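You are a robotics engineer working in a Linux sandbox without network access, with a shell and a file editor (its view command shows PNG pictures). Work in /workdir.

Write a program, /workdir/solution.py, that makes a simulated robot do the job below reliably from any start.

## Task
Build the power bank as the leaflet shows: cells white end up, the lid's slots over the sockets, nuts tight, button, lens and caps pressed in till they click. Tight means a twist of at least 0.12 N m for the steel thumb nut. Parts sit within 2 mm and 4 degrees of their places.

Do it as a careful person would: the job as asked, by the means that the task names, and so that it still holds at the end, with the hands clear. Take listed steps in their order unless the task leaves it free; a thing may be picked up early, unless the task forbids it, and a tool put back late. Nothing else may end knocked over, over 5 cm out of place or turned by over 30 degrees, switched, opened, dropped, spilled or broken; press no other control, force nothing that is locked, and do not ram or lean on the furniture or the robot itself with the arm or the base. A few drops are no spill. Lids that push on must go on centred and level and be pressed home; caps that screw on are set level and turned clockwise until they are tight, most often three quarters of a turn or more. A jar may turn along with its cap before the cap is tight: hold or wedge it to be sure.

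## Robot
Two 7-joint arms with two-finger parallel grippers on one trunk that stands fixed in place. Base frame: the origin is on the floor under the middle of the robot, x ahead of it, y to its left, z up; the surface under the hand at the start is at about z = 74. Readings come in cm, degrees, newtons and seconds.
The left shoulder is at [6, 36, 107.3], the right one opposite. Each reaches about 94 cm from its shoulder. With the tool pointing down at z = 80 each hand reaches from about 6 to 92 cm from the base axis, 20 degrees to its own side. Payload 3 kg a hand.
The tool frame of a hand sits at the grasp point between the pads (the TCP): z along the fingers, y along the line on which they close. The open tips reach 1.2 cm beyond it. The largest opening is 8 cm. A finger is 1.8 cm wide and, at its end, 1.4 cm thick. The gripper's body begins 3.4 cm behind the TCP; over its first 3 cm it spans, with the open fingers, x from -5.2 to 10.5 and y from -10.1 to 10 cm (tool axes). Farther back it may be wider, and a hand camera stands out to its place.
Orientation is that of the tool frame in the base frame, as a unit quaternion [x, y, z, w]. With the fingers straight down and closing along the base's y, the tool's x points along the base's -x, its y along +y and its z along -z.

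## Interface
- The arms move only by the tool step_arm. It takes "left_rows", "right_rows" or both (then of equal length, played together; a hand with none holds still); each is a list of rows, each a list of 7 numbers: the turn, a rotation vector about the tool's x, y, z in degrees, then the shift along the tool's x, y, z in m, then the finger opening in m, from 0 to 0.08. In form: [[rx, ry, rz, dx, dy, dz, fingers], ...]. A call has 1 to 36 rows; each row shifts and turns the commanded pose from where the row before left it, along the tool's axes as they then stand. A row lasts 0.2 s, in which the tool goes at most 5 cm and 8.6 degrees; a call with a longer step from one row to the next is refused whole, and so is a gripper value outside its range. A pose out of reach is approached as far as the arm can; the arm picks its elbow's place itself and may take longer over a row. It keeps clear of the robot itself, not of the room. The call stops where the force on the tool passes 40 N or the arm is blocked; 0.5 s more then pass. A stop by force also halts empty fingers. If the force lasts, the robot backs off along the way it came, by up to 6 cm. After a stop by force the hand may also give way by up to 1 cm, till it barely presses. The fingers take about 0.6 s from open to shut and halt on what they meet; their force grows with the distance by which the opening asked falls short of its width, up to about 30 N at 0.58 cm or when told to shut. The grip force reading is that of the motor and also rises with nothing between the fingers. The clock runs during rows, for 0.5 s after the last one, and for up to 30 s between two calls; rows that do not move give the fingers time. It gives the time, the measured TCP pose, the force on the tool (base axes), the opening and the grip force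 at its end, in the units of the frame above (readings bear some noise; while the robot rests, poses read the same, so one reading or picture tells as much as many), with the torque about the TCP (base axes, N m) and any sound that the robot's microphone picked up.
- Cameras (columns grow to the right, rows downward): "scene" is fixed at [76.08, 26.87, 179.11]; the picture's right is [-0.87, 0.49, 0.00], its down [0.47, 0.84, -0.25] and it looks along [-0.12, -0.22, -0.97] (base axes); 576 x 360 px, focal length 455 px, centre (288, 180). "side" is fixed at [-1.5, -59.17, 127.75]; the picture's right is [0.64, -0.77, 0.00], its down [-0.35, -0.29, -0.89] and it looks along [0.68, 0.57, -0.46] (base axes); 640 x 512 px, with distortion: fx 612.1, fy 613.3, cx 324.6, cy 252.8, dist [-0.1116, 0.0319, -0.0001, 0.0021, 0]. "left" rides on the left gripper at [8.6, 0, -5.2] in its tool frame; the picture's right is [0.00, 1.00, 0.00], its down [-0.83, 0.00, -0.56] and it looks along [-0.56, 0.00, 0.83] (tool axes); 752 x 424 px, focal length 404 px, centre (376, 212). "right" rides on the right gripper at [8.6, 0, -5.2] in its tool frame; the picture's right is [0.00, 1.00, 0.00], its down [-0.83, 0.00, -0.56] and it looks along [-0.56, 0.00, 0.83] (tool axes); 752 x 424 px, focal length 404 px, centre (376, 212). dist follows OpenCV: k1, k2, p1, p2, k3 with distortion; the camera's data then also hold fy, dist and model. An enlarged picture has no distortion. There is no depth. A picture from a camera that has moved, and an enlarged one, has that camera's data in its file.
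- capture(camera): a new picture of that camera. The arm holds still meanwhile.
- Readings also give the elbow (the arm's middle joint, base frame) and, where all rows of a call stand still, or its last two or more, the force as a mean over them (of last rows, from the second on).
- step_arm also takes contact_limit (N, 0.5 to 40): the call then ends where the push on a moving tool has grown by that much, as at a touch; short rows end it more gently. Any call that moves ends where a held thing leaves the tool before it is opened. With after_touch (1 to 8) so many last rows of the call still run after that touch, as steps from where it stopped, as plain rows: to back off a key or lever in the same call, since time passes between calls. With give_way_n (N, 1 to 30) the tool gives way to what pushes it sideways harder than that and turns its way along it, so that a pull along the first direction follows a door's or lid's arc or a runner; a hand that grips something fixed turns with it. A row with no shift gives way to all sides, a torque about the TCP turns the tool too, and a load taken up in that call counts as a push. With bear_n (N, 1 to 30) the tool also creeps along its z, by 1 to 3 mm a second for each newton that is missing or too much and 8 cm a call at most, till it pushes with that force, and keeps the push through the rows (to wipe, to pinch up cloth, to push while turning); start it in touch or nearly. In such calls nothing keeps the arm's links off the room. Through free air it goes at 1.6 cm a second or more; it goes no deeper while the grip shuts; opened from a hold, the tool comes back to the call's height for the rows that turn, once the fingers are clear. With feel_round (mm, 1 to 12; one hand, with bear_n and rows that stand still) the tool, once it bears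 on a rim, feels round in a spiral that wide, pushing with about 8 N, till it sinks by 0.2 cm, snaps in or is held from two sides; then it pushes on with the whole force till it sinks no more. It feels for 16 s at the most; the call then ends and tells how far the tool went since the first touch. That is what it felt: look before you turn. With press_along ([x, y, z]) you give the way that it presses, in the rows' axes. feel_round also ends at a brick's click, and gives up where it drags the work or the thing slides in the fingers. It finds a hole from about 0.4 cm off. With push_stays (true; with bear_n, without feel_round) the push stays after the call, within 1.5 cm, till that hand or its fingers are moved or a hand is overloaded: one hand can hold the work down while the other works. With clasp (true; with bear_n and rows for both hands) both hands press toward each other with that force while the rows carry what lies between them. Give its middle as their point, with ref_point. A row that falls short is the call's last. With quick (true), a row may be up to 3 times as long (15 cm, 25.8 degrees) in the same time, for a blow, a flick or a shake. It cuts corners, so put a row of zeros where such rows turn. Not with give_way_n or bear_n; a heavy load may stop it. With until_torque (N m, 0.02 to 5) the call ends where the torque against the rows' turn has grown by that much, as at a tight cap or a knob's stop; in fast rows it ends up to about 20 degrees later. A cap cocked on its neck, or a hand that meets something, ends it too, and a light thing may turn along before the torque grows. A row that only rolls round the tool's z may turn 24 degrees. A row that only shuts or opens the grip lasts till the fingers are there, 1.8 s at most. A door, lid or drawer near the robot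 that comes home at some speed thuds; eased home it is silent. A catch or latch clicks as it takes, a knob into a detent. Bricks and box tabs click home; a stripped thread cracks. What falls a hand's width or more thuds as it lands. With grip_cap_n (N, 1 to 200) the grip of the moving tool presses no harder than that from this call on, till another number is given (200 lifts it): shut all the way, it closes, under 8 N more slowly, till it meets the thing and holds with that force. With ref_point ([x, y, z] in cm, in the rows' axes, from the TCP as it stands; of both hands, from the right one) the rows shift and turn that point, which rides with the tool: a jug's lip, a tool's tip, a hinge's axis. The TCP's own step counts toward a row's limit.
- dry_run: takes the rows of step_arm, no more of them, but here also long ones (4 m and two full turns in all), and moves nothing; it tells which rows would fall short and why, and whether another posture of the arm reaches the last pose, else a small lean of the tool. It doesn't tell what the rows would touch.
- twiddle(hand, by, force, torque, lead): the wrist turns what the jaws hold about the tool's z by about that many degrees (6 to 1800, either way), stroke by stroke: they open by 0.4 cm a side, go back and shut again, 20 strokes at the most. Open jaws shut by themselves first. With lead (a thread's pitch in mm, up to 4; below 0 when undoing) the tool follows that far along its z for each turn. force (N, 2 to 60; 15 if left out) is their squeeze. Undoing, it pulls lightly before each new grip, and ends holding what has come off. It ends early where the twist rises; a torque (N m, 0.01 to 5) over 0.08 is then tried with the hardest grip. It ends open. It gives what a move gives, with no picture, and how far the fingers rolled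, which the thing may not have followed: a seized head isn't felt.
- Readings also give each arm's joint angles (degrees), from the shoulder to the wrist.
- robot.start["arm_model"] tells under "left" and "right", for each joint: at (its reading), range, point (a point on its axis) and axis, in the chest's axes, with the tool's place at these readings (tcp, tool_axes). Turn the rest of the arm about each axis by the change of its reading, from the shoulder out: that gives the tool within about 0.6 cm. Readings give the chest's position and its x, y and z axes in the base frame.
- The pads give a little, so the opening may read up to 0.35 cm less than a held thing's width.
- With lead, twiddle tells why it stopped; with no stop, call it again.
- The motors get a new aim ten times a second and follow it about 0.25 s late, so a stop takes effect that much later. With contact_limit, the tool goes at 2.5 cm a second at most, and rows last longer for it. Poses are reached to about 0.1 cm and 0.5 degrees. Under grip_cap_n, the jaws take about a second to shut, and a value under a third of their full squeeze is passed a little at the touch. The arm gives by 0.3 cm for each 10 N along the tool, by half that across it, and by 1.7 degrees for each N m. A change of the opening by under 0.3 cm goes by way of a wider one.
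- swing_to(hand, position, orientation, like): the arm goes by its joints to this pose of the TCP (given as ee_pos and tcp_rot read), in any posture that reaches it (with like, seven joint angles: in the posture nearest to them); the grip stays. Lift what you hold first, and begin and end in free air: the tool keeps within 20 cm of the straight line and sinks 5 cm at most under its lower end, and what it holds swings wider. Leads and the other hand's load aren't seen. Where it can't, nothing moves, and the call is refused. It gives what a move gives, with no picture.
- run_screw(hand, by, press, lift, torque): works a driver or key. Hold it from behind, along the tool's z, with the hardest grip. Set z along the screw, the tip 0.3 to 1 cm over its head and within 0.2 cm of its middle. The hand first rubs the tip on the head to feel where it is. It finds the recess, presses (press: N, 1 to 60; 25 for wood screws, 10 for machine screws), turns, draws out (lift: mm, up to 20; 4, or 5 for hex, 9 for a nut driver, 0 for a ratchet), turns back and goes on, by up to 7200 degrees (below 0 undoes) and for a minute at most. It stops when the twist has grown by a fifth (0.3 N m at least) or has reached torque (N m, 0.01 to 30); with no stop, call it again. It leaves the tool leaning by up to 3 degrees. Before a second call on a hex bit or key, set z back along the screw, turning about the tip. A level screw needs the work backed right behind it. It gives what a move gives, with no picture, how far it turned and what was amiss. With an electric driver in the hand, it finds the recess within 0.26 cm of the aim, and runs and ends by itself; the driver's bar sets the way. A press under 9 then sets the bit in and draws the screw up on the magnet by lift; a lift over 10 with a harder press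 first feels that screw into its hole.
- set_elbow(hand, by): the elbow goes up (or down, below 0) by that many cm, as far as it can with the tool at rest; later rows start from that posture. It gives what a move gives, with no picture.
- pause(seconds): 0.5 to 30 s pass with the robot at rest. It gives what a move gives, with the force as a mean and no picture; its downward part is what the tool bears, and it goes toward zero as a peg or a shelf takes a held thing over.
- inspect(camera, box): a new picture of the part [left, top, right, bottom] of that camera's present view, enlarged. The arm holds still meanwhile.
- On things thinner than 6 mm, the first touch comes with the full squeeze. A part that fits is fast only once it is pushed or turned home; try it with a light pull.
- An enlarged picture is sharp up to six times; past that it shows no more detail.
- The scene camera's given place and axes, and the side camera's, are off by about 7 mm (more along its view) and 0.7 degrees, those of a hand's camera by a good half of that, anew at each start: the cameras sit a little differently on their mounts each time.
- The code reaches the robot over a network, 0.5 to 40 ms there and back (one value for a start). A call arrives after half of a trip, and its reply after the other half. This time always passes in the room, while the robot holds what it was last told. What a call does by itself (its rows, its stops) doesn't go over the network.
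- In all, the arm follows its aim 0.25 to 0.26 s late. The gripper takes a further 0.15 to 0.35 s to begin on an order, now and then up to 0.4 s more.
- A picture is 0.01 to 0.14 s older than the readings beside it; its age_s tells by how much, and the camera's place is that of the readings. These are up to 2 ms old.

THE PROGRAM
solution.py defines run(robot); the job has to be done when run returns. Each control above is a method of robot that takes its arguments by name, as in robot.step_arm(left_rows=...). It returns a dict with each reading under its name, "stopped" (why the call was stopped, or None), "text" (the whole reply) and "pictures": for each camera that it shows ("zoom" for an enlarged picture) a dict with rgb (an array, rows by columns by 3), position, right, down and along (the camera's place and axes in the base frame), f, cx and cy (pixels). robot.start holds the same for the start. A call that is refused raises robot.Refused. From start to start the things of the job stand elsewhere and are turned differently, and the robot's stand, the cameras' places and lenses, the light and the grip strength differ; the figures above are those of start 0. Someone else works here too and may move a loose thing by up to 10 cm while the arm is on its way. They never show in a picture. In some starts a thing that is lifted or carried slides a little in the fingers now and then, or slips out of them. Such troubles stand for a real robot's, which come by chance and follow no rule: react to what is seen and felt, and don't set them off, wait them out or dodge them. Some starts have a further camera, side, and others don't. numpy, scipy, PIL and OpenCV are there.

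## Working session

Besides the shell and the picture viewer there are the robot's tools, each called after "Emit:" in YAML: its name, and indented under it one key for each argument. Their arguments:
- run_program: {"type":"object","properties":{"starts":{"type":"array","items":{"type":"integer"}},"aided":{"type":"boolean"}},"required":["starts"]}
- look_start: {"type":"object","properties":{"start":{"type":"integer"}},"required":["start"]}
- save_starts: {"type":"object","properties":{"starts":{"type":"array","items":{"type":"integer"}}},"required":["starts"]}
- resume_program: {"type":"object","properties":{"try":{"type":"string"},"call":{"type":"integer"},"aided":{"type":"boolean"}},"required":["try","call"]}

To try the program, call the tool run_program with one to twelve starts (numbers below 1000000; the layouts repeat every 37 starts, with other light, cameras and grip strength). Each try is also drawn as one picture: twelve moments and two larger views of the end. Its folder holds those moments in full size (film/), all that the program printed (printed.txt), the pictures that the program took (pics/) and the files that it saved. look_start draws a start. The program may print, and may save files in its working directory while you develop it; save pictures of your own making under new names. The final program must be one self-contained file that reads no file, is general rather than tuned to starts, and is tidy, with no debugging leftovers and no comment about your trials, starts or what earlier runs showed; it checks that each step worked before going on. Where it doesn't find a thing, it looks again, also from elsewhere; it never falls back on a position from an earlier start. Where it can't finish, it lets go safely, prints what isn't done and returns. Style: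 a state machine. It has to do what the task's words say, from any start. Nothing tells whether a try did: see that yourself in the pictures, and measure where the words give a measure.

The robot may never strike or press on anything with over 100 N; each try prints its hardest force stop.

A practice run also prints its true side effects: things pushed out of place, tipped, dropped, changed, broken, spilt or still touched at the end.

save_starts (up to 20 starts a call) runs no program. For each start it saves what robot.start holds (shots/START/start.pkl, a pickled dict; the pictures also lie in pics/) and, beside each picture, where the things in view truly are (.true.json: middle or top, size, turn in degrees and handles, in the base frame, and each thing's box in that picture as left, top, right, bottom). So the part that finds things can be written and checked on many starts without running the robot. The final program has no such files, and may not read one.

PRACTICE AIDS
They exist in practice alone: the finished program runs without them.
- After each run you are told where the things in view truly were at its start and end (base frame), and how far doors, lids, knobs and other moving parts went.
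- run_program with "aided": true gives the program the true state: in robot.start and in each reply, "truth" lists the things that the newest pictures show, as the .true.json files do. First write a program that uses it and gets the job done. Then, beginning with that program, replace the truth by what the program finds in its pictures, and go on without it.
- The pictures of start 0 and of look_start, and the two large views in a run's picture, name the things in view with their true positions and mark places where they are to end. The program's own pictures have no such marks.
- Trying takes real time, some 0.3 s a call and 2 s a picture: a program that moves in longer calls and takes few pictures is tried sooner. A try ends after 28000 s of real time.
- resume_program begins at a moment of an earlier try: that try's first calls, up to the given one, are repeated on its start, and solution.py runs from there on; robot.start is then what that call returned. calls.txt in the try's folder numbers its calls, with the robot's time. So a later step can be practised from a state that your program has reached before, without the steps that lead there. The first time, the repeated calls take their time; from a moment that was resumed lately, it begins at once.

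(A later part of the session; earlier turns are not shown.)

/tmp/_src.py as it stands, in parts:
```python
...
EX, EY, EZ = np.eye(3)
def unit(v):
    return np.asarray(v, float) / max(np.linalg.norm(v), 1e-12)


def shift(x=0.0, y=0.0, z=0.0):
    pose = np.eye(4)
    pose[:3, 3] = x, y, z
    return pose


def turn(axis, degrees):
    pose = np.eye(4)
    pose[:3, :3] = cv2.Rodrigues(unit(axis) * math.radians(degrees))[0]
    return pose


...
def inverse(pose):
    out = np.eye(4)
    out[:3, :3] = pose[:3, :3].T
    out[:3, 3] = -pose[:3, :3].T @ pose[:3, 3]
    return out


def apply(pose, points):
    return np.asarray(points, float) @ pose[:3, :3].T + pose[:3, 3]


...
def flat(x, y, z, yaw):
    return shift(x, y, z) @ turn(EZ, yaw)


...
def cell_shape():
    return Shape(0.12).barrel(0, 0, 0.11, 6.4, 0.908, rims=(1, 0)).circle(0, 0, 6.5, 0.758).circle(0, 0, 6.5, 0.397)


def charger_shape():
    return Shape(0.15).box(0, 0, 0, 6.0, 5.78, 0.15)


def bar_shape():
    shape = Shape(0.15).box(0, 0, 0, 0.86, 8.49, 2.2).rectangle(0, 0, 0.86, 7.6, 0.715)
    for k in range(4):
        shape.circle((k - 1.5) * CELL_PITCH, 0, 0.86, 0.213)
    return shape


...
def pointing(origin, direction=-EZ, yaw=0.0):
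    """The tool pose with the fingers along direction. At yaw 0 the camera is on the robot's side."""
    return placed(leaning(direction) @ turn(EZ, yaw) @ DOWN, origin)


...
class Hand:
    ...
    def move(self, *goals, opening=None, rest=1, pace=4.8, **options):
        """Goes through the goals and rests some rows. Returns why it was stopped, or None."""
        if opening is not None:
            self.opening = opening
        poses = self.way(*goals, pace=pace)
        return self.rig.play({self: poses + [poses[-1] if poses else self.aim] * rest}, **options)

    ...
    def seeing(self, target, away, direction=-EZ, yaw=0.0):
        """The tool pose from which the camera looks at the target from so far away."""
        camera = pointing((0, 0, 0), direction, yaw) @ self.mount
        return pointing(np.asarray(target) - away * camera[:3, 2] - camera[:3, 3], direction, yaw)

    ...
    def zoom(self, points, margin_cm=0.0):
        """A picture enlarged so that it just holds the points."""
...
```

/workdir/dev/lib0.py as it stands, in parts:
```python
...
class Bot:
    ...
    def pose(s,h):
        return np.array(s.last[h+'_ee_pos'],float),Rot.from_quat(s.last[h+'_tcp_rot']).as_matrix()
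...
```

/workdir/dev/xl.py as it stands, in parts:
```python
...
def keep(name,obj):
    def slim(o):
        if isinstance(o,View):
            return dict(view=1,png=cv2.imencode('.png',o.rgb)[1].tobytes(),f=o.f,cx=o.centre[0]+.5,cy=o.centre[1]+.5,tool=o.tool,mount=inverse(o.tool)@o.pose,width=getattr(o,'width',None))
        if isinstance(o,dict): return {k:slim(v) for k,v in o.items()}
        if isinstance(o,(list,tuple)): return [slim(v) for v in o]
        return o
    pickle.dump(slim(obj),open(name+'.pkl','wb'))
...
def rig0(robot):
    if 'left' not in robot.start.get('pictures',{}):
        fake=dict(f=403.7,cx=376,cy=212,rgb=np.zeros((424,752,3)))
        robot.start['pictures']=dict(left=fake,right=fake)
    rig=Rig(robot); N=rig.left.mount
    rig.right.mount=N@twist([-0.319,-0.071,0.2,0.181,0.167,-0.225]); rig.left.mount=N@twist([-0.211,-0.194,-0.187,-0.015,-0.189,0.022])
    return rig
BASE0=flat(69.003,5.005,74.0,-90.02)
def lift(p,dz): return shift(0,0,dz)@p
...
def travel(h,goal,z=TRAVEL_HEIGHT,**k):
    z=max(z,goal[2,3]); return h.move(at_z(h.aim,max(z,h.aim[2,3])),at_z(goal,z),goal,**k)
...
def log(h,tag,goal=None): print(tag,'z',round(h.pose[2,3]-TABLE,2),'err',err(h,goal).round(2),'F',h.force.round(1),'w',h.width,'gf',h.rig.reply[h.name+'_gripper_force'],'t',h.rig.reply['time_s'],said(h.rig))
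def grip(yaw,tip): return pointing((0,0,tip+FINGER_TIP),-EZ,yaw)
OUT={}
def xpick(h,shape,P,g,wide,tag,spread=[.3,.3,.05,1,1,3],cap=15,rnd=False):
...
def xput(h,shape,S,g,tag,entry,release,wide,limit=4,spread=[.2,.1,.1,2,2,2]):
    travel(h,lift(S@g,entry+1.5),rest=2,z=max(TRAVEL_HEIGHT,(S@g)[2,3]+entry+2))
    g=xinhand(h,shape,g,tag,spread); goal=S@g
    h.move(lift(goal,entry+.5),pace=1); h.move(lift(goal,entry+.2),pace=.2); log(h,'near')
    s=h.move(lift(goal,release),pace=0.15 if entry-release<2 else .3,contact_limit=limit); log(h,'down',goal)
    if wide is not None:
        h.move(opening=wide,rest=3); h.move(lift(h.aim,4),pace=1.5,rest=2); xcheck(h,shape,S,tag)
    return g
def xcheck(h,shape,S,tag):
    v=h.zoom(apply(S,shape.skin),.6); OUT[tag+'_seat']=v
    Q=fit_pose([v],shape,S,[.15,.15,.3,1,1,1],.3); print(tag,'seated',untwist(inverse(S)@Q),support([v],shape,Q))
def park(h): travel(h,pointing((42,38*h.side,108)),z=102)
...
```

Emit:
run_program:
  starts: [0,74]
  aided: true

```text
start 0: the program ran to its end; ended at 476 s after 202 calls; force stops 0; side effects: none; picture: runs/018_start0/film.png
truly, at the start (base frame, cm): lithium cell middle [56.5, 39.7, 77.2], turned 61.0 degrees; lithium cell middle [51.1, 18.5, 77.6], turned -53.0 degrees; lithium cell middle [50.4, 14.1, 77.6], turned -6.0 degrees; lithium cell middle [49.6, 9.8, 77.6], turned 41.0 degrees; lithium cell middle [69.9, 34.7, 77.2], turned 99.0 degrees; lithium cell middle [69.1, 23.9, 77.2], turned -16.0 degrees; lithium cell middle [55.1, 13.3, 77.6], turned -178.0 degrees; lithium cell middle [58.2, 2.9, 77.2], turned -129.0 degrees; upright charging board middle [76.2, -12.0, 77.4], turned -90.0 degrees; contact bar middle [60.7, -37.9, 74.4], turned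 8.0 degrees; contact bar middle [81.7, -18.2, 74.4], turned 103.0 degrees; socket board middle [67.5, -12.0, 76.7], turned -90.0 degrees; aluminium sleeve middle [77.5, 24.6, 77.9], turned -53.0 degrees; power bank lid middle [74.5, -26.0, 76.5], turned -90.0 degrees; steel thumb nut middle [62.9, 18.7, 74.6], turned 131.0 degrees; steel thumb nut middle [39.2, -23.0, 74.6], turned -148.0 degrees
truly, at the end (base frame, cm): lithium cell middle [39.7, 21.0, 74.9], turned -28.0 degrees; lithium cell middle [51.1, 18.5, 77.6], turned -53.0 degrees; lithium cell middle [50.4, 14.1, 77.6], turned -6.0 degrees; lithium cell middle [49.6, 9.8, 77.6], turned 41.0 degrees; lithium cell middle [42.1, 25.9, 77.2], turned 101.0 degrees; lithium cell middle [69.1, 23.9, 77.2], turned -16.0 degrees; lithium cell middle [55.1, 13.3, 77.6], turned -178.0 degrees; lithium cell middle [58.2, 2.9, 77.2], turned -129.0 degrees; upright charging board middle [76.2, -12.0, 77.4], turned -90.0 degrees; contact bar middle [60.7, -37.9, 74.4], turned 8.0 degrees; contact bar middle [81.7, -18.2, 74.4], turned 103.0 degrees; socket board middle [67.5, -12.0, 76.7], turned -90.0 degrees; aluminium sleeve middle [77.5, 24.6, 77.9], turned -53.0 degrees; power bank lid middle [74.5, -26.0, 76.5], turned -90.0 degrees; steel thumb nut middle [62.9, 18.7, 74.6], turned 131.0 degrees; steel thumb nut middle [39.2, -23.0, 74.6], turned -148.0 degrees
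depth 1.6 cap 200 w 1.73 30.0
   0 t 8.1 off [-0.1 -0.  -2.9] tilt 0 w 1.73 
   4 t 18.2 off [-0.1 -0.  -3.1] tilt 0 w 1.73 
   now [42.0, 26.1, 77.2] 0
depth 1.6 cap 15 w 1.74 14.7
   0 t 67.4 off [ 0.1  0.  -2.8] tilt 1 w 1.74 
   now [42.2, 25.9, 77.2] 0
depth 0.8 cap 200 w 1.72 29.7
   0 t 126.1 off [-0.1  0.1 -3.7] tilt 2 w 1.72 
   now [41.9, 26.2, 77.2] 0
depth 3.4 cap 8 w 1.8 5.8
   0 t 189.7 off [-0.1 -0.  -1. ] tilt 0 w 1.8 
   now [41.9, 26.0, 77.2] 0
depth 0.8 cap 15 w 1.75 14.8
   0 t 264.7 off [-0.1  0.  -3.5] tilt 1 w 1.75 
   5 t 277.3 off [-0.2  0.  -3.8] tilt 0 w 1.72 
   9 t 287.4 off [-0.1  0.  -4. ] tilt 0 w 1.72 
   now [41.8, 26.2, 77.2] 0
depth 0.5 cap 200 w 1.67 30.0
   0 t 323.6 off [ 0.2 -0.  -3.8] tilt 0 w 1.66 
   7 t 338.8 off [ 0.2 -0.  -4.1] tilt 0 w 1.66 
   15 t 355.7 off [ -2.5  -5.2 -17.4] tilt 90 w 0.01 heard: thud | stopped in row 7 (left hand): the held thing left the tool; the commanded pose is now the measured one
   now [39.7, 21.0, 74.9] 90
depth 0.8 cap 200 w 1.73 30.1
   0 t 364.9 off [ 0.1 -0.1 -3.5] tilt 1 w 1.73 
   11 t 392.6 off [ 0.1  0.  -3.8] tilt 0 w 1.72 
   now [42.3, 26.1, 77.2] 0
depth 0.8 cap 15 w 1.79 14.5
   0 t 424.2 off [ 0.   0.  -3.8] tilt 1 w 1.79 
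   13 t 457.0 off [ 0.  0. -4.] tilt 0 w 1.74 
   now [42.1, 25.9, 77.2] 0

start 74: the program ran to its end; ended at 442 s after 187 calls; force stops 0; side effects: none; picture: runs/018_start74/film.png
truly, at the start (base frame, cm): lithium cell middle [56.5, 39.7, 77.2], turned 61.0 degrees; lithium cell middle [51.1, 18.5, 77.6], turned -53.0 degrees; lithium cell middle [50.4, 14.1, 77.6], turned -6.0 degrees; lithium cell middle [49.6, 9.8, 77.6], turned 41.0 degrees; lithium cell middle [69.9, 34.7, 77.2], turned 99.0 degrees; lithium cell middle [69.1, 23.9, 77.2], turned -17.0 degrees; lithium cell middle [55.1, 13.3, 77.6], turned -178.0 degrees; lithium cell middle [58.2, 2.9, 77.2], turned -129.0 degrees; upright charging board middle [76.2, -12.0, 77.4], turned -90.0 degrees; contact bar middle [60.7, -37.9, 74.4], turned 8.0 degrees; contact bar middle [81.7, -18.2, 74.4], turned 103.0 degrees; socket board middle [67.5, -12.0, 76.7], turned -90.0 degrees; aluminium sleeve middle [77.5, 24.6, 77.9], turned -53.0 degrees; power bank lid middle [74.5, -26.0, 76.5], turned -90.0 degrees; steel thumb nut middle [62.9, 18.7, 74.6], turned 131.0 degrees; steel thumb nut middle [39.2, -23.1, 74.6], turned -148.0 degrees
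truly, at the end (base frame, cm): lithium cell middle [41.5, 31.0, 74.9], turned 4.0 degrees; lithium cell middle [51.1, 18.5, 77.6], turned -53.0 degrees; lithium cell middle [50.4, 14.1, 77.6], turned -6.0 degrees; lithium cell middle [49.6, 9.8, 77.6], turned 41.0 degrees; lithium cell middle [42.0, 25.9, 77.2], turned 101.0 degrees; lithium cell middle [69.1, 23.9, 77.2], turned -17.0 degrees; lithium cell middle [55.1, 13.3, 77.6], turned -178.0 degrees; lithium cell middle [58.2, 2.9, 77.2], turned -129.0 degrees; upright charging board middle [76.2, -12.0, 77.4], turned -90.0 degrees; contact bar middle [60.7, -37.9, 74.4], turned 8.0 degrees; contact bar middle [81.7, -18.2, 74.4], turned 103.0 degrees; socket board middle [67.5, -12.0, 76.7], turned -90.0 degrees; aluminium sleeve middle [77.5, 24.6, 77.9], turned -53.0 degrees; power bank lid middle [74.5, -26.0, 76.5], turned -90.0 degrees; steel thumb nut middle [62.9, 18.7, 74.6], turned 131.0 degrees; steel thumb nut middle [39.2, -23.1, 74.6], turned -148.0 degrees
depth 1.6 cap 200 w 1.76 27.9
   0 t 7.9 off [ 0.   0.1 -3. ] tilt 1 w 1.76 
   12 t 38.1 off [ 0.2 -0.  -3.1] tilt 0 w 1.76 
   now [42.1, 26.0, 77.2] 0
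depth 1.6 cap 15 w 1.79 13.5
   0 t 67.2 off [ 0.1  0.1 -3. ] tilt 0 w 1.78 
   now [42.2, 26.1, 77.2] 0
depth 0.8 cap 200 w 1.67 28.2
   0 t 125.7 off [ 0.1 -0.1 -3.7] tilt 0 w 1.67 
   now [42.2, 26.0, 77.2] 0
depth 3.4 cap 8 w 1.78 8.1
   0 t 188.6 off [ 0.1 -0.  -1. ] tilt 0 w 1.78 
   now [42.2, 26.0, 77.2] 0
depth 0.8 cap 15 w 1.76 13.5
   0 t 264.1 off [-0.   0.1 -3.6] tilt 1 w 1.76 
   5 t 277.0 off [-0.1  0.1 -3.7] tilt 1 w 1.76 
   8 t 284.6 off [-0.1  0.1 -4. ] tilt 1 w 1.68 
   16 t 304.7 off [ 0.   0.  -4.2] tilt 1 w 1.68 
   now [42.0, 26.1, 77.2] 0
depth 0.5 cap 200 w 1.67 28.0
   0 t 321.4 off [ -0.6   5.1 -15.3] tilt 90 w 0.0 stopped in row 1 (left hand): the held thing left the tool; the commanded pose is now the measured one
   now [41.5, 31.0, 74.9] 90
depth 0.8 cap 200 w 1.69 27.3
   0 t 330.8 off [-0.   0.  -3.9] tilt 0 w 1.69 
   11 t 358.5 off [ 0. -0. -4.] tilt 0 w 1.69 
   12 t 361.0 off [-0.   0.  -4.2] tilt 0 w 1.69 
   now [42.0, 26.2, 77.2] 0
depth 0.8 cap 15 w 1.75 14.0
   0 t 389.8 off [-0.  -0.1 -3.5] tilt 1 w 1.75 
   12 t 420.3 off [-0.  -0.1 -3.7] tilt 1 w 1.75 
   15 t 427.8 off [-0.   0.  -3.9] tilt 0 w 1.72 
   now [42.0, 25.9, 77.2] 0
```

```bash
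cd /workdir; sed -i 's/travel(h,lift(S@g,entry+1.5),rest=2,/travel(h,lift(S@g,entry+1.5),rest=2,pace=3,/' dev/xl.py; cat > dev/e9.py <<'EOF'
def run(robot):
    rig=rig0(robot); h=rig.left
    cell=cell_shape()
    C=[(55.1,13.3,74.4),(51.1,18.5,74.4),(50.4,14.1,74.4),(49.6,9.8,74.4)]
    for k,(c,X) in enumerate(zip(C,(-3.15,3.15,-1.05,1.05))):
        g=xpick(h,cell,flat(*c,0),grip(0,6.5-1.15),3.2,f'c{k}',rnd=True,cap=20)
        xput(h,cell,BASE0@flat(X,-1.65,1.1,90),g,f'c{k}',1.5,1.25,2.6,spread=[.2,.1,.1,2,2,.01])
    park(h); h=rig.right
    ch=charger_shape(); P=flat(76.303,-11.981,80.44,-89.92)@turn(EX,-3.2)@shift(0,0,-6)
    g=xpick(h,ch,P,grip(180,6-0.8),1.5,'ch')
    xput(h,ch,BASE0@shift(0,0,1.1),g,'ch',2.2,7.6+.08+.8-7.1,1.2)
    bar=bar_shape()
    g=xpick(h,bar,flat(60.695,-37.88,74,8.18),grip(0,.12),3.6,'b0')
    travel(h,pointing((52,-8,104),EY,90),pace=3); log(h,'show')
    l=rig.left; c=apply(h.pose@inverse(g),(0,0,0))
    for k,(d,yaw) in enumerate((((0,-.83,-.56),-90),((.5,-.8,-.3),-90))):
        l.move(l.seeing(c,19,unit(d),yaw),rest=2); log(l,'l'); OUT[f'under{k}']=l.zoom(apply(h.pose@inverse(g),bar.skin),.4); OUT[f'underp{k}']=h.pose@inverse(g)
    park(l)
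    h.move(pointing((55,-10,100),-EZ,90),pace=3)
    g=xput(h,bar,BASE0@flat(0,1.65,7.2,180),g,'b0',.6,.5,None)
    h.move(lift(h.aim,-.2),pace=.1,contact_limit=3); log(h,'more')
    h.move(opening=2.9,rest=3); h.move(lift(h.aim,4),pace=1.5,rest=2); xcheck(h,bar,BASE0@flat(0,1.65,7.2,180),'b0')
    keep('out',OUT)
EOF
dev/mk dev/e9.py
```

```text
714 solution.py
```

Emit:
resume_program:
  try: "runs/013_start0"
  call: 64
  aided: true

```text
start 0: the program ran to its end; ended at 234 s after 93 calls; force stops 0; side effects: none; picture: runs/019_start0/film.png
truly, at the start (base frame, cm): lithium cell middle [56.5, 39.7, 77.2], turned 61.0 degrees; lithium cell middle [51.1, 18.5, 77.6], turned -53.0 degrees; lithium cell middle [50.4, 14.1, 77.6], turned -6.0 degrees; lithium cell middle [49.6, 9.8, 77.6], turned 41.0 degrees; lithium cell middle [69.9, 34.7, 77.2], turned 99.0 degrees; lithium cell middle [69.1, 23.9, 77.2], turned -16.0 degrees; lithium cell middle [55.1, 13.3, 77.6], turned -178.0 degrees; lithium cell middle [58.2, 2.9, 77.2], turned -129.0 degrees; upright charging board middle [76.2, -12.0, 77.4], turned -90.0 degrees; contact bar middle [60.7, -37.9, 74.4], turned 8.0 degrees; contact bar middle [81.7, -18.2, 74.4], turned 103.0 degrees; socket board middle [67.5, -12.0, 76.7], turned -90.0 degrees; aluminium sleeve middle [77.5, 24.6, 77.9], turned -53.0 degrees; power bank lid middle [74.5, -26.0, 76.5], turned -90.0 degrees; steel thumb nut middle [62.9, 18.7, 74.6], turned 131.0 degrees; steel thumb nut middle [39.2, -23.0, 74.6], turned -148.0 degrees
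truly, at the end (base frame, cm): lithium cell middle [70.7, 4.0, 78.3], turned 56.0 degrees; lithium cell middle [67.4, 1.9, 78.3], turned -54.0 degrees; lithium cell middle [50.4, 14.1, 77.6], turned -13.0 degrees; lithium cell middle [67.4, 4.0, 78.3], turned 41.0 degrees; lithium cell middle [70.6, 8.1, 78.3], turned 99.0 degrees; lithium cell middle [70.7, 1.9, 78.3], turned -14.0 degrees; lithium cell middle [67.3, 8.2, 78.3], turned -177.0 degrees; lithium cell middle [70.7, 6.1, 78.3], turned -129.0 degrees; upright charging board middle [69.0, 5.1, 78.1], turned -89.0 degrees; contact bar middle [70.7, 5.0, 81.4], turned 90.0 degrees; contact bar middle [81.7, -18.2, 74.4], turned 103.0 degrees; socket board middle [67.5, -12.0, 76.7], turned -90.0 degrees; aluminium sleeve middle [77.5, 24.6, 77.9], turned -53.0 degrees; power bank lid middle [74.5, -26.0, 76.5], turned -90.0 degrees; steel thumb nut middle [62.9, 18.7, 74.6], turned 131.0 degrees; steel thumb nut middle [39.2, -23.0, 74.6], turned -148.0 degrees
 0.148 -0.019 -0.003 -0.402  0.888  0.   ] 0.5356615683478426
near z 9.39 err [ 0.01  0.01  0.02  0.05 -0.14  0.02] F [-0.1  0.5  1.3] w 0.04 gf 0.1 t 142.4 
down z 8.88 err [ 0.02  0.01  1.21  0.05 -0.03  0.02] F [-0.1  0.3 -1.3] w 0.04 gf 0.1 t 143.7 
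c2 seated [ 0.061  0.019 -0.161 -0.27   0.376 -0.   ] 0.31670983448677203
c3 found [-0.059 -0.005  0.012 -0.041  0.389 -0.   ] 0.8312982906622525
at z 6.94 err [ 0.04  0.06 -0.02 -0.11  0.   -0.11] F [ 0.2 -0.4  0.2] w 3.22 gf 0.0 t 152.0 
shut z 6.94 err [ 0.04  0.05 -0.02 -0.11  0.   -0.11] F [ 0.1 -0.2  0.1] w 1.71 gf 18.1 t 153.5 
c3 in hand [ 0.005 -0.039  0.013 -0.343 -0.143  0.   ] 0.9935483870967742
near z 9.25 err [-0.02  0.12 -0.07 -0.34 -0.14  0.02] F [ 0.1 -0.2 -0.5] w 1.71 gf 17.5 t 161.0 
down z 8.82 err [-0.04  0.07  1.2  -0.34 -0.14  0.02] F [ 0.1  0.8 -1.5] w 1.71 gf 17.5 t 162.3 
c3 seated [-0.15   0.018  0.104  0.059  0.697 -0.   ] 0.8912822674574754
ch found [ 0.15   0.002  0.01  -0.326 -0.487 -0.164] 0.9427291876993784
at z 6.9 err [ 0.02  0.08  0.05  0.01 -0.12  0.07] F [ 0.7 -0.2  0.5] w 1.52 gf 0.1 t 176.9 
shut z 6.9 err [ 0.02  0.09  0.05  0.01 -0.12  0.07] F [-0.2 -0.  -0.2] w 0.08 gf 27.7 t 178.2 
ch in hand [-0.046  0.067  0.009  0.284  0.371 -0.835] 0.5871965793815256
near z 9.89 err [ 0.    0.1  -0.06 -0.2  -0.08  0.09] F [ 0.3 -0.2 -0.3] w 0.11 gf 14.7 t 186.3 
down z 8.87 err [-0.03 -0.02  1.32 -0.2  -0.08  0.01] F [ 0.1 -0.8  0.1] w 0.11 gf 14.8 t 188.4 
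ch seated [-0.099  0.045 -0.062  0.153 -0.25   3.133] 0.652350867162606
b0 found [-0.004  0.013  0.013 -0.447 -0.058  0.122] 1.0
at z 1.39 err [ 0.07 -0.13  0.06  0.21 -0.01 -0.04] F [ 0.3 -0.1 -0.3] w 3.6 gf 0.1 t 198.2 
shut z 1.3 err [ 0.05 -0.1  -0.03 -0.14  0.08 -0.04] F [-0.  -0.1  0.1] w 2.18 gf 13.9 t 199.8 
show z 30.03 err [ 0.16  0.01  0.03 -0.17 -0.06 -0.06] F [0.1 0.4 0.1] w 2.18 gf 14.6 t 208.0 
l z 34.29 err [ 0.1   0.22 -0.05  0.   -0.03  0.29] F [ 0.1 -0.2  0.1] w 2.65 gf 0.1 t 212.7 
l z 31.86 err [ 0.08  0.07  0.01  0.07 -0.22  0.06] F [-0.1 -0.1 -0.2] w 2.65 gf 0.0 t 214.7 
b0 in hand [ 0.038 -0.013 -0.184 -0.991 -0.077 -0.088] 0.8718831014390083
near z 9.51 err [ 0.02 -0.03  0.04 -0.15 -0.22 -0.03] F [ 0.4 -0.2 -0.4] w 2.18 gf 13.7 t 228.7 
down z 9.24 err [-0.02 -0.06  0.57 -0.15 -0.22 -0.03] F [ 0.7 -0.2 -0.3] w 2.18 gf 14.4 t 229.8 
more z 9.09 err [-0.02 -0.08  0.12 -0.15 -0.22 -0.03] F [-0.4  0.2  0.3] w 2.18 gf 14.2 t 231.0 
b0 seated [ 0.001 -0.006 -0.153  0.263  0.287  0.377] 0.9706744868035191
```

```bash
cd /workdir; ls; ls src dev runs; wc -l src/*.py dev/*.py
```

```text
__pycache__
dev
pics
runs
shots
solution.py
src
start0
v
dev:
M0.pkl
M1.pkl
dv.py
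e1.py
e10.py
e11.py
e2.py
e3.py
e4.py
e5.py
e6.py
e7.py
e8.py
e9.py
grid.py
lib0.py
m0.npy
m0b.npy
mk
mont.py
old.py
t1.py
t10.py
t2.py
t3.py
t4.py
t5.py
t6.py
t7.py
t8.py
t9.py
xl.py

runs:
003_start5
004_start0
005_start0
006_start0
007_start0
008_start37
008_start38
008_start39
008_start40
009_start0
010_start0
011_start37
011_start39
012_start39
013_start0
014_start0
015_start0
016_start0
017_start0
017_start111
017_start148
017_start37
017_start74
018_start0
018_start74
019_start0

src:
a_geometry.py
b_shapes.py
c_models.py
d_vision.py
e_robot.py
   87 src/a_geometry.py
  110 src/b_shapes.py
  100 src/c_models.py
  182 src/d_vision.py
  149 src/e_robot.py
   64 dev/dv.py
   18 dev/e1.py
    8 dev/e10.py
   19 dev/e11.py
   25 dev/e2.py
   23 dev/e3.py
   17 dev/e4.py
   22 dev/e5.py
   46 dev/e6.py
   16 dev/e7.py
   32 dev/e8.py
   23 dev/e9.py
   12 dev/grid.py
   42 dev/lib0.py
   14 dev/mont.py
   15 dev/old.py
   14 dev/t1.py
    9 dev/t10.py
   36 dev/t2.py
   19 dev/t3.py
   51 dev/t4.py
   15 dev/t5.py
   35 dev/t6.py
   12 dev/t7.py
    6 dev/t8.py
   39 dev/t9.py
   63 dev/xl.py
 1323 total
```

```bash
cd /workdir; cat src/a_geometry.py src/b_shapes.py src/c_models.py
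```

```text
import math
from dataclasses import dataclass, field
from functools import cached_property

import cv2
import numpy as np
from scipy.optimize import least_squares
from scipy.spatial.transform import Rotation

# ----------------------------------------------------------------------------------------------
# Geometry. Lengths are in cm, angles in degrees, poses are 4 x 4 matrices.
# ----------------------------------------------------------------------------------------------

EX, EY, EZ = np.eye(3)


def unit(v):
    return np.asarray(v, float) / max(np.linalg.norm(v), 1e-12)


def shift(x=0.0, y=0.0, z=0.0):
    pose = np.eye(4)
    pose[:3, 3] = x, y, z
    return pose


def turn(axis, degrees):
    pose = np.eye(4)
    pose[:3, :3] = cv2.Rodrigues(unit(axis) * math.radians(degrees))[0]
    return pose


def twist(six):
    """The pose made of a shift (three numbers) and a rotation vector (three more)."""
    pose = shift(*six[:3])
    pose[:3, :3] = cv2.Rodrigues(np.radians(np.asarray(six[3:], float)))[0]
    return pose


def untwist(pose):
    return np.r_[pose[:3, 3], Rotation.from_matrix(pose[:3, :3]).as_rotvec(degrees=True)]


def inverse(pose):
    out = np.eye(4)
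    out[:3, :3] = pose[:3, :3].T
    out[:3, 3] = -pose[:3, :3].T @ pose[:3, 3]
    return out


def apply(pose, points):
    return np.asarray(points, float) @ pose[:3, :3].T + pose[:3, 3]


def frame(origin, z, x):
    """The pose at origin whose z axis is z and whose x axis is as near to x as can be."""
    z = unit(z)
    x = unit(np.asarray(x, float) - z * np.dot(x, z))
    pose = shift(*origin)
    pose[:3, :3] = np.array([x, np.cross(z, x), z]).T
    return pose


def placed(pose, origin):
    out = pose.copy()
    out[:3, 3] = origin
    return out


def flat(x, y, z, yaw):
    return shift(x, y, z) @ turn(EZ, yaw)


def yaw_of(pose):
    return math.degrees(math.atan2(pose[1, 0], pose[0, 0]))


def angle_between(a, b):
    return math.degrees(math.acos(np.clip(unit(a) @ unit(b), -1, 1)))


def wrap(degrees, period=360.0):
    return (degrees + period / 2) % period - period / 2


def distance(a, b):
    return float(np.linalg.norm(np.asarray(a, float) - np.asarray(b, float)))


# ----------------------------------------------------------------------------------------------
# Shapes: the edges that show in a picture, and convex solids that hide what lies behind them
# ----------------------------------------------------------------------------------------------

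class Shape:
    def __init__(self, spacing=0.25, outline_only=False):
        self.spacing = spacing
        self.outline_only = outline_only    # for a dark thing with soft edges
        self.points = np.zeros((0, 3))
        self.tangents = np.zeros((0, 3))
        self.solids = []        # (normals, offsets): inside is normals @ p <= offsets
        self.barrels = []       # (x, y, z0, z1, r0, r1): their outline depends on the view
        self.skin = np.zeros((0, 3))

    def line(self, a, b):
        a, b = np.array(a, float), np.array(b, float)
        n = max(2, round(distance(a, b) / self.spacing))
        self.points = np.vstack([self.points, a + np.outer((np.arange(n) + 0.5) / n, b - a)])
        self.tangents = np.vstack([self.tangents, np.tile(unit(b - a), (n, 1))])
        return self

    def circle(self, x, y, z, r):
        n = max(14, round(2 * math.pi * r / self.spacing))
        a = 2 * math.pi * (np.arange(n) + 0.5) / n
        self.points = np.vstack([self.points, np.c_[x + r * np.cos(a), y + r * np.sin(a), np.full(n, z)]])
        self.tangents = np.vstack([self.tangents, np.c_[-np.sin(a), np.cos(a), np.zeros(n)]])
        return self

    def rectangle(self, x, y, z, length, width, corner=0.0):
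        a, b = length / 2, width / 2
        for s in (-1, 1):
            self.line((x - a + corner, y + s * b, z), (x + a - corner, y + s * b, z))
            self.line((x + s * a, y - b + corner, z), (x + s * a, y + b - corner, z))
        return self

    def block(self, x, y, z0, z1, length, width):
        """A box that hides things but has no edges to look for."""
        low, high = np.array([x - length / 2, y - width / 2, z0]), np.array([x + length / 2, y + width / 2, z1])
        self.solids.append((np.vstack([np.eye(3), -np.eye(3)]), np.r_[high, -low]))
        axes = [np.linspace(a, b, 2 + int((b - a) / 0.5)) for a, b in zip(low, high)]
        grid = np.stack(np.meshgrid(*axes), -1).reshape(-1, 3)
        self.skin = np.vstack([self.skin, grid[((grid == low) | (grid == high)).any(1)]])
        return self

    def box(self, x, y, z0, z1, length, width, corner=0.0, foot=True):
        self.rectangle(x, y, z1, length, width, corner)
        if foot:
            self.rectangle(x, y, z0, length, width, corner)
        if not corner and z1 - z0 > 0.25:
            for a in (-length / 2, length / 2):
                for b in (-width / 2, width / 2):
                    self.line((x + a, y + b, z0), (x + a, y + b, z1))
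        return self.block(x, y, z0, z1, length, width)

    def barrel(self, x, y, z0, z1, r0, r1=None, rims=(True, True)):
        r1 = r0 if r1 is None else r1
        for z, r, shows in zip((z0, z1), (r0, r1), rims):
            if shows:
                self.circle(x, y, z, r)
        self.barrels.append((x, y, z0, z1, r0, r1))
        a = np.arange(20) * math.pi / 10
        slope = (r0 - r1) / (z1 - z0)
        sides = np.c_[np.cos(a), np.sin(a), np.full(20, slope)] / math.hypot(1, slope)
        offsets = sides @ [x, y, z0] + 0.987 * r0 / math.hypot(1, slope)
        self.solids.append((np.vstack([sides, EZ, -EZ]), np.r_[offsets, z1, -z0]))
        for t in np.linspace(0, 1, 2 + int((z1 - z0) / 0.5)):
            r = r0 + t * (r1 - r0)
            ring = np.c_[x + r * np.cos(a[::2]), y + r * np.sin(a[::2]), np.full(10, z0 + t * (z1 - z0))]
            self.skin = np.vstack([self.skin, ring])
        return self

    def edges(self, eye):
        """Points and tangents of all edges and outlines, for an eye at this place in the shape's frame."""
        points, tangents = [self.points], [self.tangents]
        for x, y, z0, z1, r0, r1 in self.barrels:
            away = math.hypot(eye[0] - x, eye[1] - y)
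            reach = r0 + (r1 - r0) * (eye[2] - z0) / (z1 - z0)
            if away <= abs(reach) * 1.05:
                continue
            n = max(2, round((z1 - z0) / self.spacing))
            for s in (-1, 1):
                a = math.atan2(eye[1] - y, eye[0] - x) + s * math.acos(reach / away)
                low = np.array([x + r0 * math.cos(a), y + r0 * math.sin(a), z0])
                high = np.array([x + r1 * math.cos(a), y + r1 * math.sin(a), z1])
                points.append(low + np.outer((np.arange(n) + 0.5) / n, high - low))
                tangents.append(np.tile(unit(high - low), (n, 1)))
        return np.vstack(points), np.vstack(tangents)

    def visible(self, points, tangents, eye):
        """Which of these edge points the eye can make out."""
        seen = ~self.hides(points, eye)
        if self.outline_only:
            aside = np.cross(tangents, points - eye)
            aside *= 0.03 / np.maximum(np.linalg.norm(aside, axis=1, keepdims=True), 1e-9)
            seen &= ~(self.hides(2 * (points + aside) - eye, eye) & self.hides(2 * (points - aside) - eye, eye))
        return seen

    def hides(self, points, eye, grow=-0.012):
        """Which of the points lie behind or inside this shape, seen from the eye."""
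        hidden = np.zeros(len(points), bool)
        for normals, offsets in self.solids:
            room = offsets + grow - points @ normals.T
            rate = (eye - points) @ normals.T
            at = room / np.where(np.abs(rate) < 1e-9, 1e-9, rate)
            enter = np.where(rate <= -1e-9, at, 0.0).max(1)
            leave = np.where(rate > -1e-9, at, 1.0).min(1)
            hidden |= np.maximum(enter, 0.0) < np.minimum(leave, 1.0)
        return hidden
# ----------------------------------------------------------------------------------------------
# The kit's dimensions. A part's frame has x along its length and z up, as it sits in the power bank.
# The base's frame stands on the table, with x to the robot's right and y away from it.
# ----------------------------------------------------------------------------------------------

TABLE = 74.0
STUD_X, STUD_TOP = 3.8, 10.27
ROW_Y, CELL_PITCH, POCKET_TOP = 1.65, 2.1, 2.6
FINGER_HALF_WIDTH, FINGER_THICKNESS, FINGER_TIP = 0.87, 1.43, 1.2


def base_shape():
    shape = Shape(0.27).box(0, 0, 0, 0.51, 12.38, 8.78, foot=False).block(0, 0, 0.5, 0.9, 9.6, 6.0)
    for s in (-1, 1):
        shape.box(s * 7.28, 0, 0, 0.23, 2.18, 2.355, foot=False).barrel(s * 7.405, 0, 0.23, 0.52, 0.458, rims=(0, 1))
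        shape.box(s * 5.324, 0, 0.51, 0.985, 0.922, 3.965, foot=False)
        shape.box(0, s * 3.53, 0.51, 0.985, 5.97, 0.922, foot=False)
        shape.barrel(s * STUD_X, 0, 1.0, 10.04, 0.248, rims=(0, 0))
        shape.barrel(s * STUD_X, 0, 10.04, STUD_TOP, 0.248, 0.103, rims=(0, 1))
        shape.rectangle(0, s * 1.646, 2.592, 8.452, 2.177).rectangle(0, s * 1.646, 1.076, 8.197, 0.716)
        for k in (-1, 1):
            shape.block(0, s * 1.646 + k * 1.04, 0.9, 2.592, 8.452, 0.1)
        for k in range(-2, 3):
            shape.block(k * 2.088, s * 1.646, 0.9, 2.592, 0.1, 2.177)
    return shape


def finger_edges(opening):
    """The edges of a hand's own fingers that face its camera, in the tool's frame."""
    shape = Shape(0.08)
    for s in (-1, 1):
        pad = opening / 2
        for y in (pad + 0.948, pad + FINGER_THICKNESS):
            shape.line((FINGER_HALF_WIDTH, s * y, -0.4), (FINGER_HALF_WIDTH, s * y, 0.8))
        shape.line((FINGER_HALF_WIDTH, s * (pad + 0.1), -0.51), (FINGER_HALF_WIDTH, s * (pad + 0.9), -0.51))
        shape.line((0.7, s * (pad + 0.1), 1.146), (0.7, s * (pad + 1.25), 1.146))
    return shape


def finger_solids(opening):
    shape = Shape()
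    for s in (-1, 1):
        shape.block(0, s * (opening / 2 + 0.68), -0.6, 1.1, 1.76, 1.54)
        shape.block(0, s * (opening / 2 + 1.2), -3.4, -0.5, 2.1, 2.6)
    return shape


def cell_shape():
    return Shape(0.12).barrel(0, 0, 0.11, 6.4, 0.908, rims=(1, 0)).circle(0, 0, 6.5, 0.758).circle(0, 0, 6.5, 0.397)


def charger_shape():
    return Shape(0.15).box(0, 0, 0, 6.0, 5.78, 0.15)


def bar_shape():
    shape = Shape(0.15).box(0, 0, 0, 0.86, 8.49, 2.2).rectangle(0, 0, 0.86, 7.6, 0.715)
    for k in range(4):
        shape.circle((k - 1.5) * CELL_PITCH, 0, 0.86, 0.213)
    return shape


def socket_board_shape():
    shape = Shape(0.15).box(0, 0, 0, 0.15, 8.8, 5.0, corner=0.35)
    shape.box(0, 0, 0.15, 0.917, 3.0, 1.39).box(-1.3, 1.7, 0.15, 0.69, 0.8, 0.8)
    for s in (-1, 1):
        shape.circle(s * STUD_X, 0, 0.15, 0.287).box(s * 1.3, -1.7, 0.15, 0.907, 1.36, 0.596)
    return shape


def sleeve_shape():
    shape = Shape(0.25).rectangle(0, 0, 7.8, 9.6, 6.0, corner=0.45).rectangle(0, 0, 0, 9.6, 6.0, corner=0.45)
    for s in (-1, 1):
        shape.block(0, s * 2.92, 0, 7.8, 9.0, 0.16).block(s * 4.72, 0, 0, 7.8, 0.16, 5.4)
        for t in (-1, 1):
            shape.barrel(s * 4.45, t * 2.65, 0, 7.8, 0.35, rims=(0, 0))
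    return shape


def lid_shape():
    shape = Shape(0.15).box(0, 0, 0, 0.7, 9.6, 6.0, corner=0.5).rectangle(0, 0, 0.7, 2.99, 1.19)
    for s in (-1, 1):
        shape.circle(s * STUD_X, 0, 0.7, 0.277).rectangle(s * 1.3, -1.7, 0.7, 1.246, 0.506)
    return shape.circle(-1.3, 1.7, 0.7, 0.366).circle(1.3, 1.7, 0.7, 0.518)


def nut_shape():
    shape = Shape(0.07).barrel(0, 0, 0, 0.416, 0.6, rims=(1, 0)).barrel(0, 0, 0.416, 1.173, 0.913, rims=(1, 0))
    return shape.barrel(0, 0, 1.173, 1.3, 0.913, 0.82, rims=(0, 1)).circle(0, 0, 1.3, 0.286).circle(0, 0, 0, 0.286)


def plug_shape(stem, head, head_top):
    shape = Shape(0.07).barrel(0, 0, 0, 0.165, stem - 0.118, stem, rims=(1, 0))
    return shape.barrel(0, 0, 0.165, 0.605, stem, rims=(0, 1)).barrel(0, 0, 0.605, head_top, head)


def cap_shape():
    return Shape(0.07, outline_only=True).box(0, 0, 0.65, 1.385, 1.56, 0.95).box(0, 0, 0.15, 0.65, 1.2, 0.42)
```

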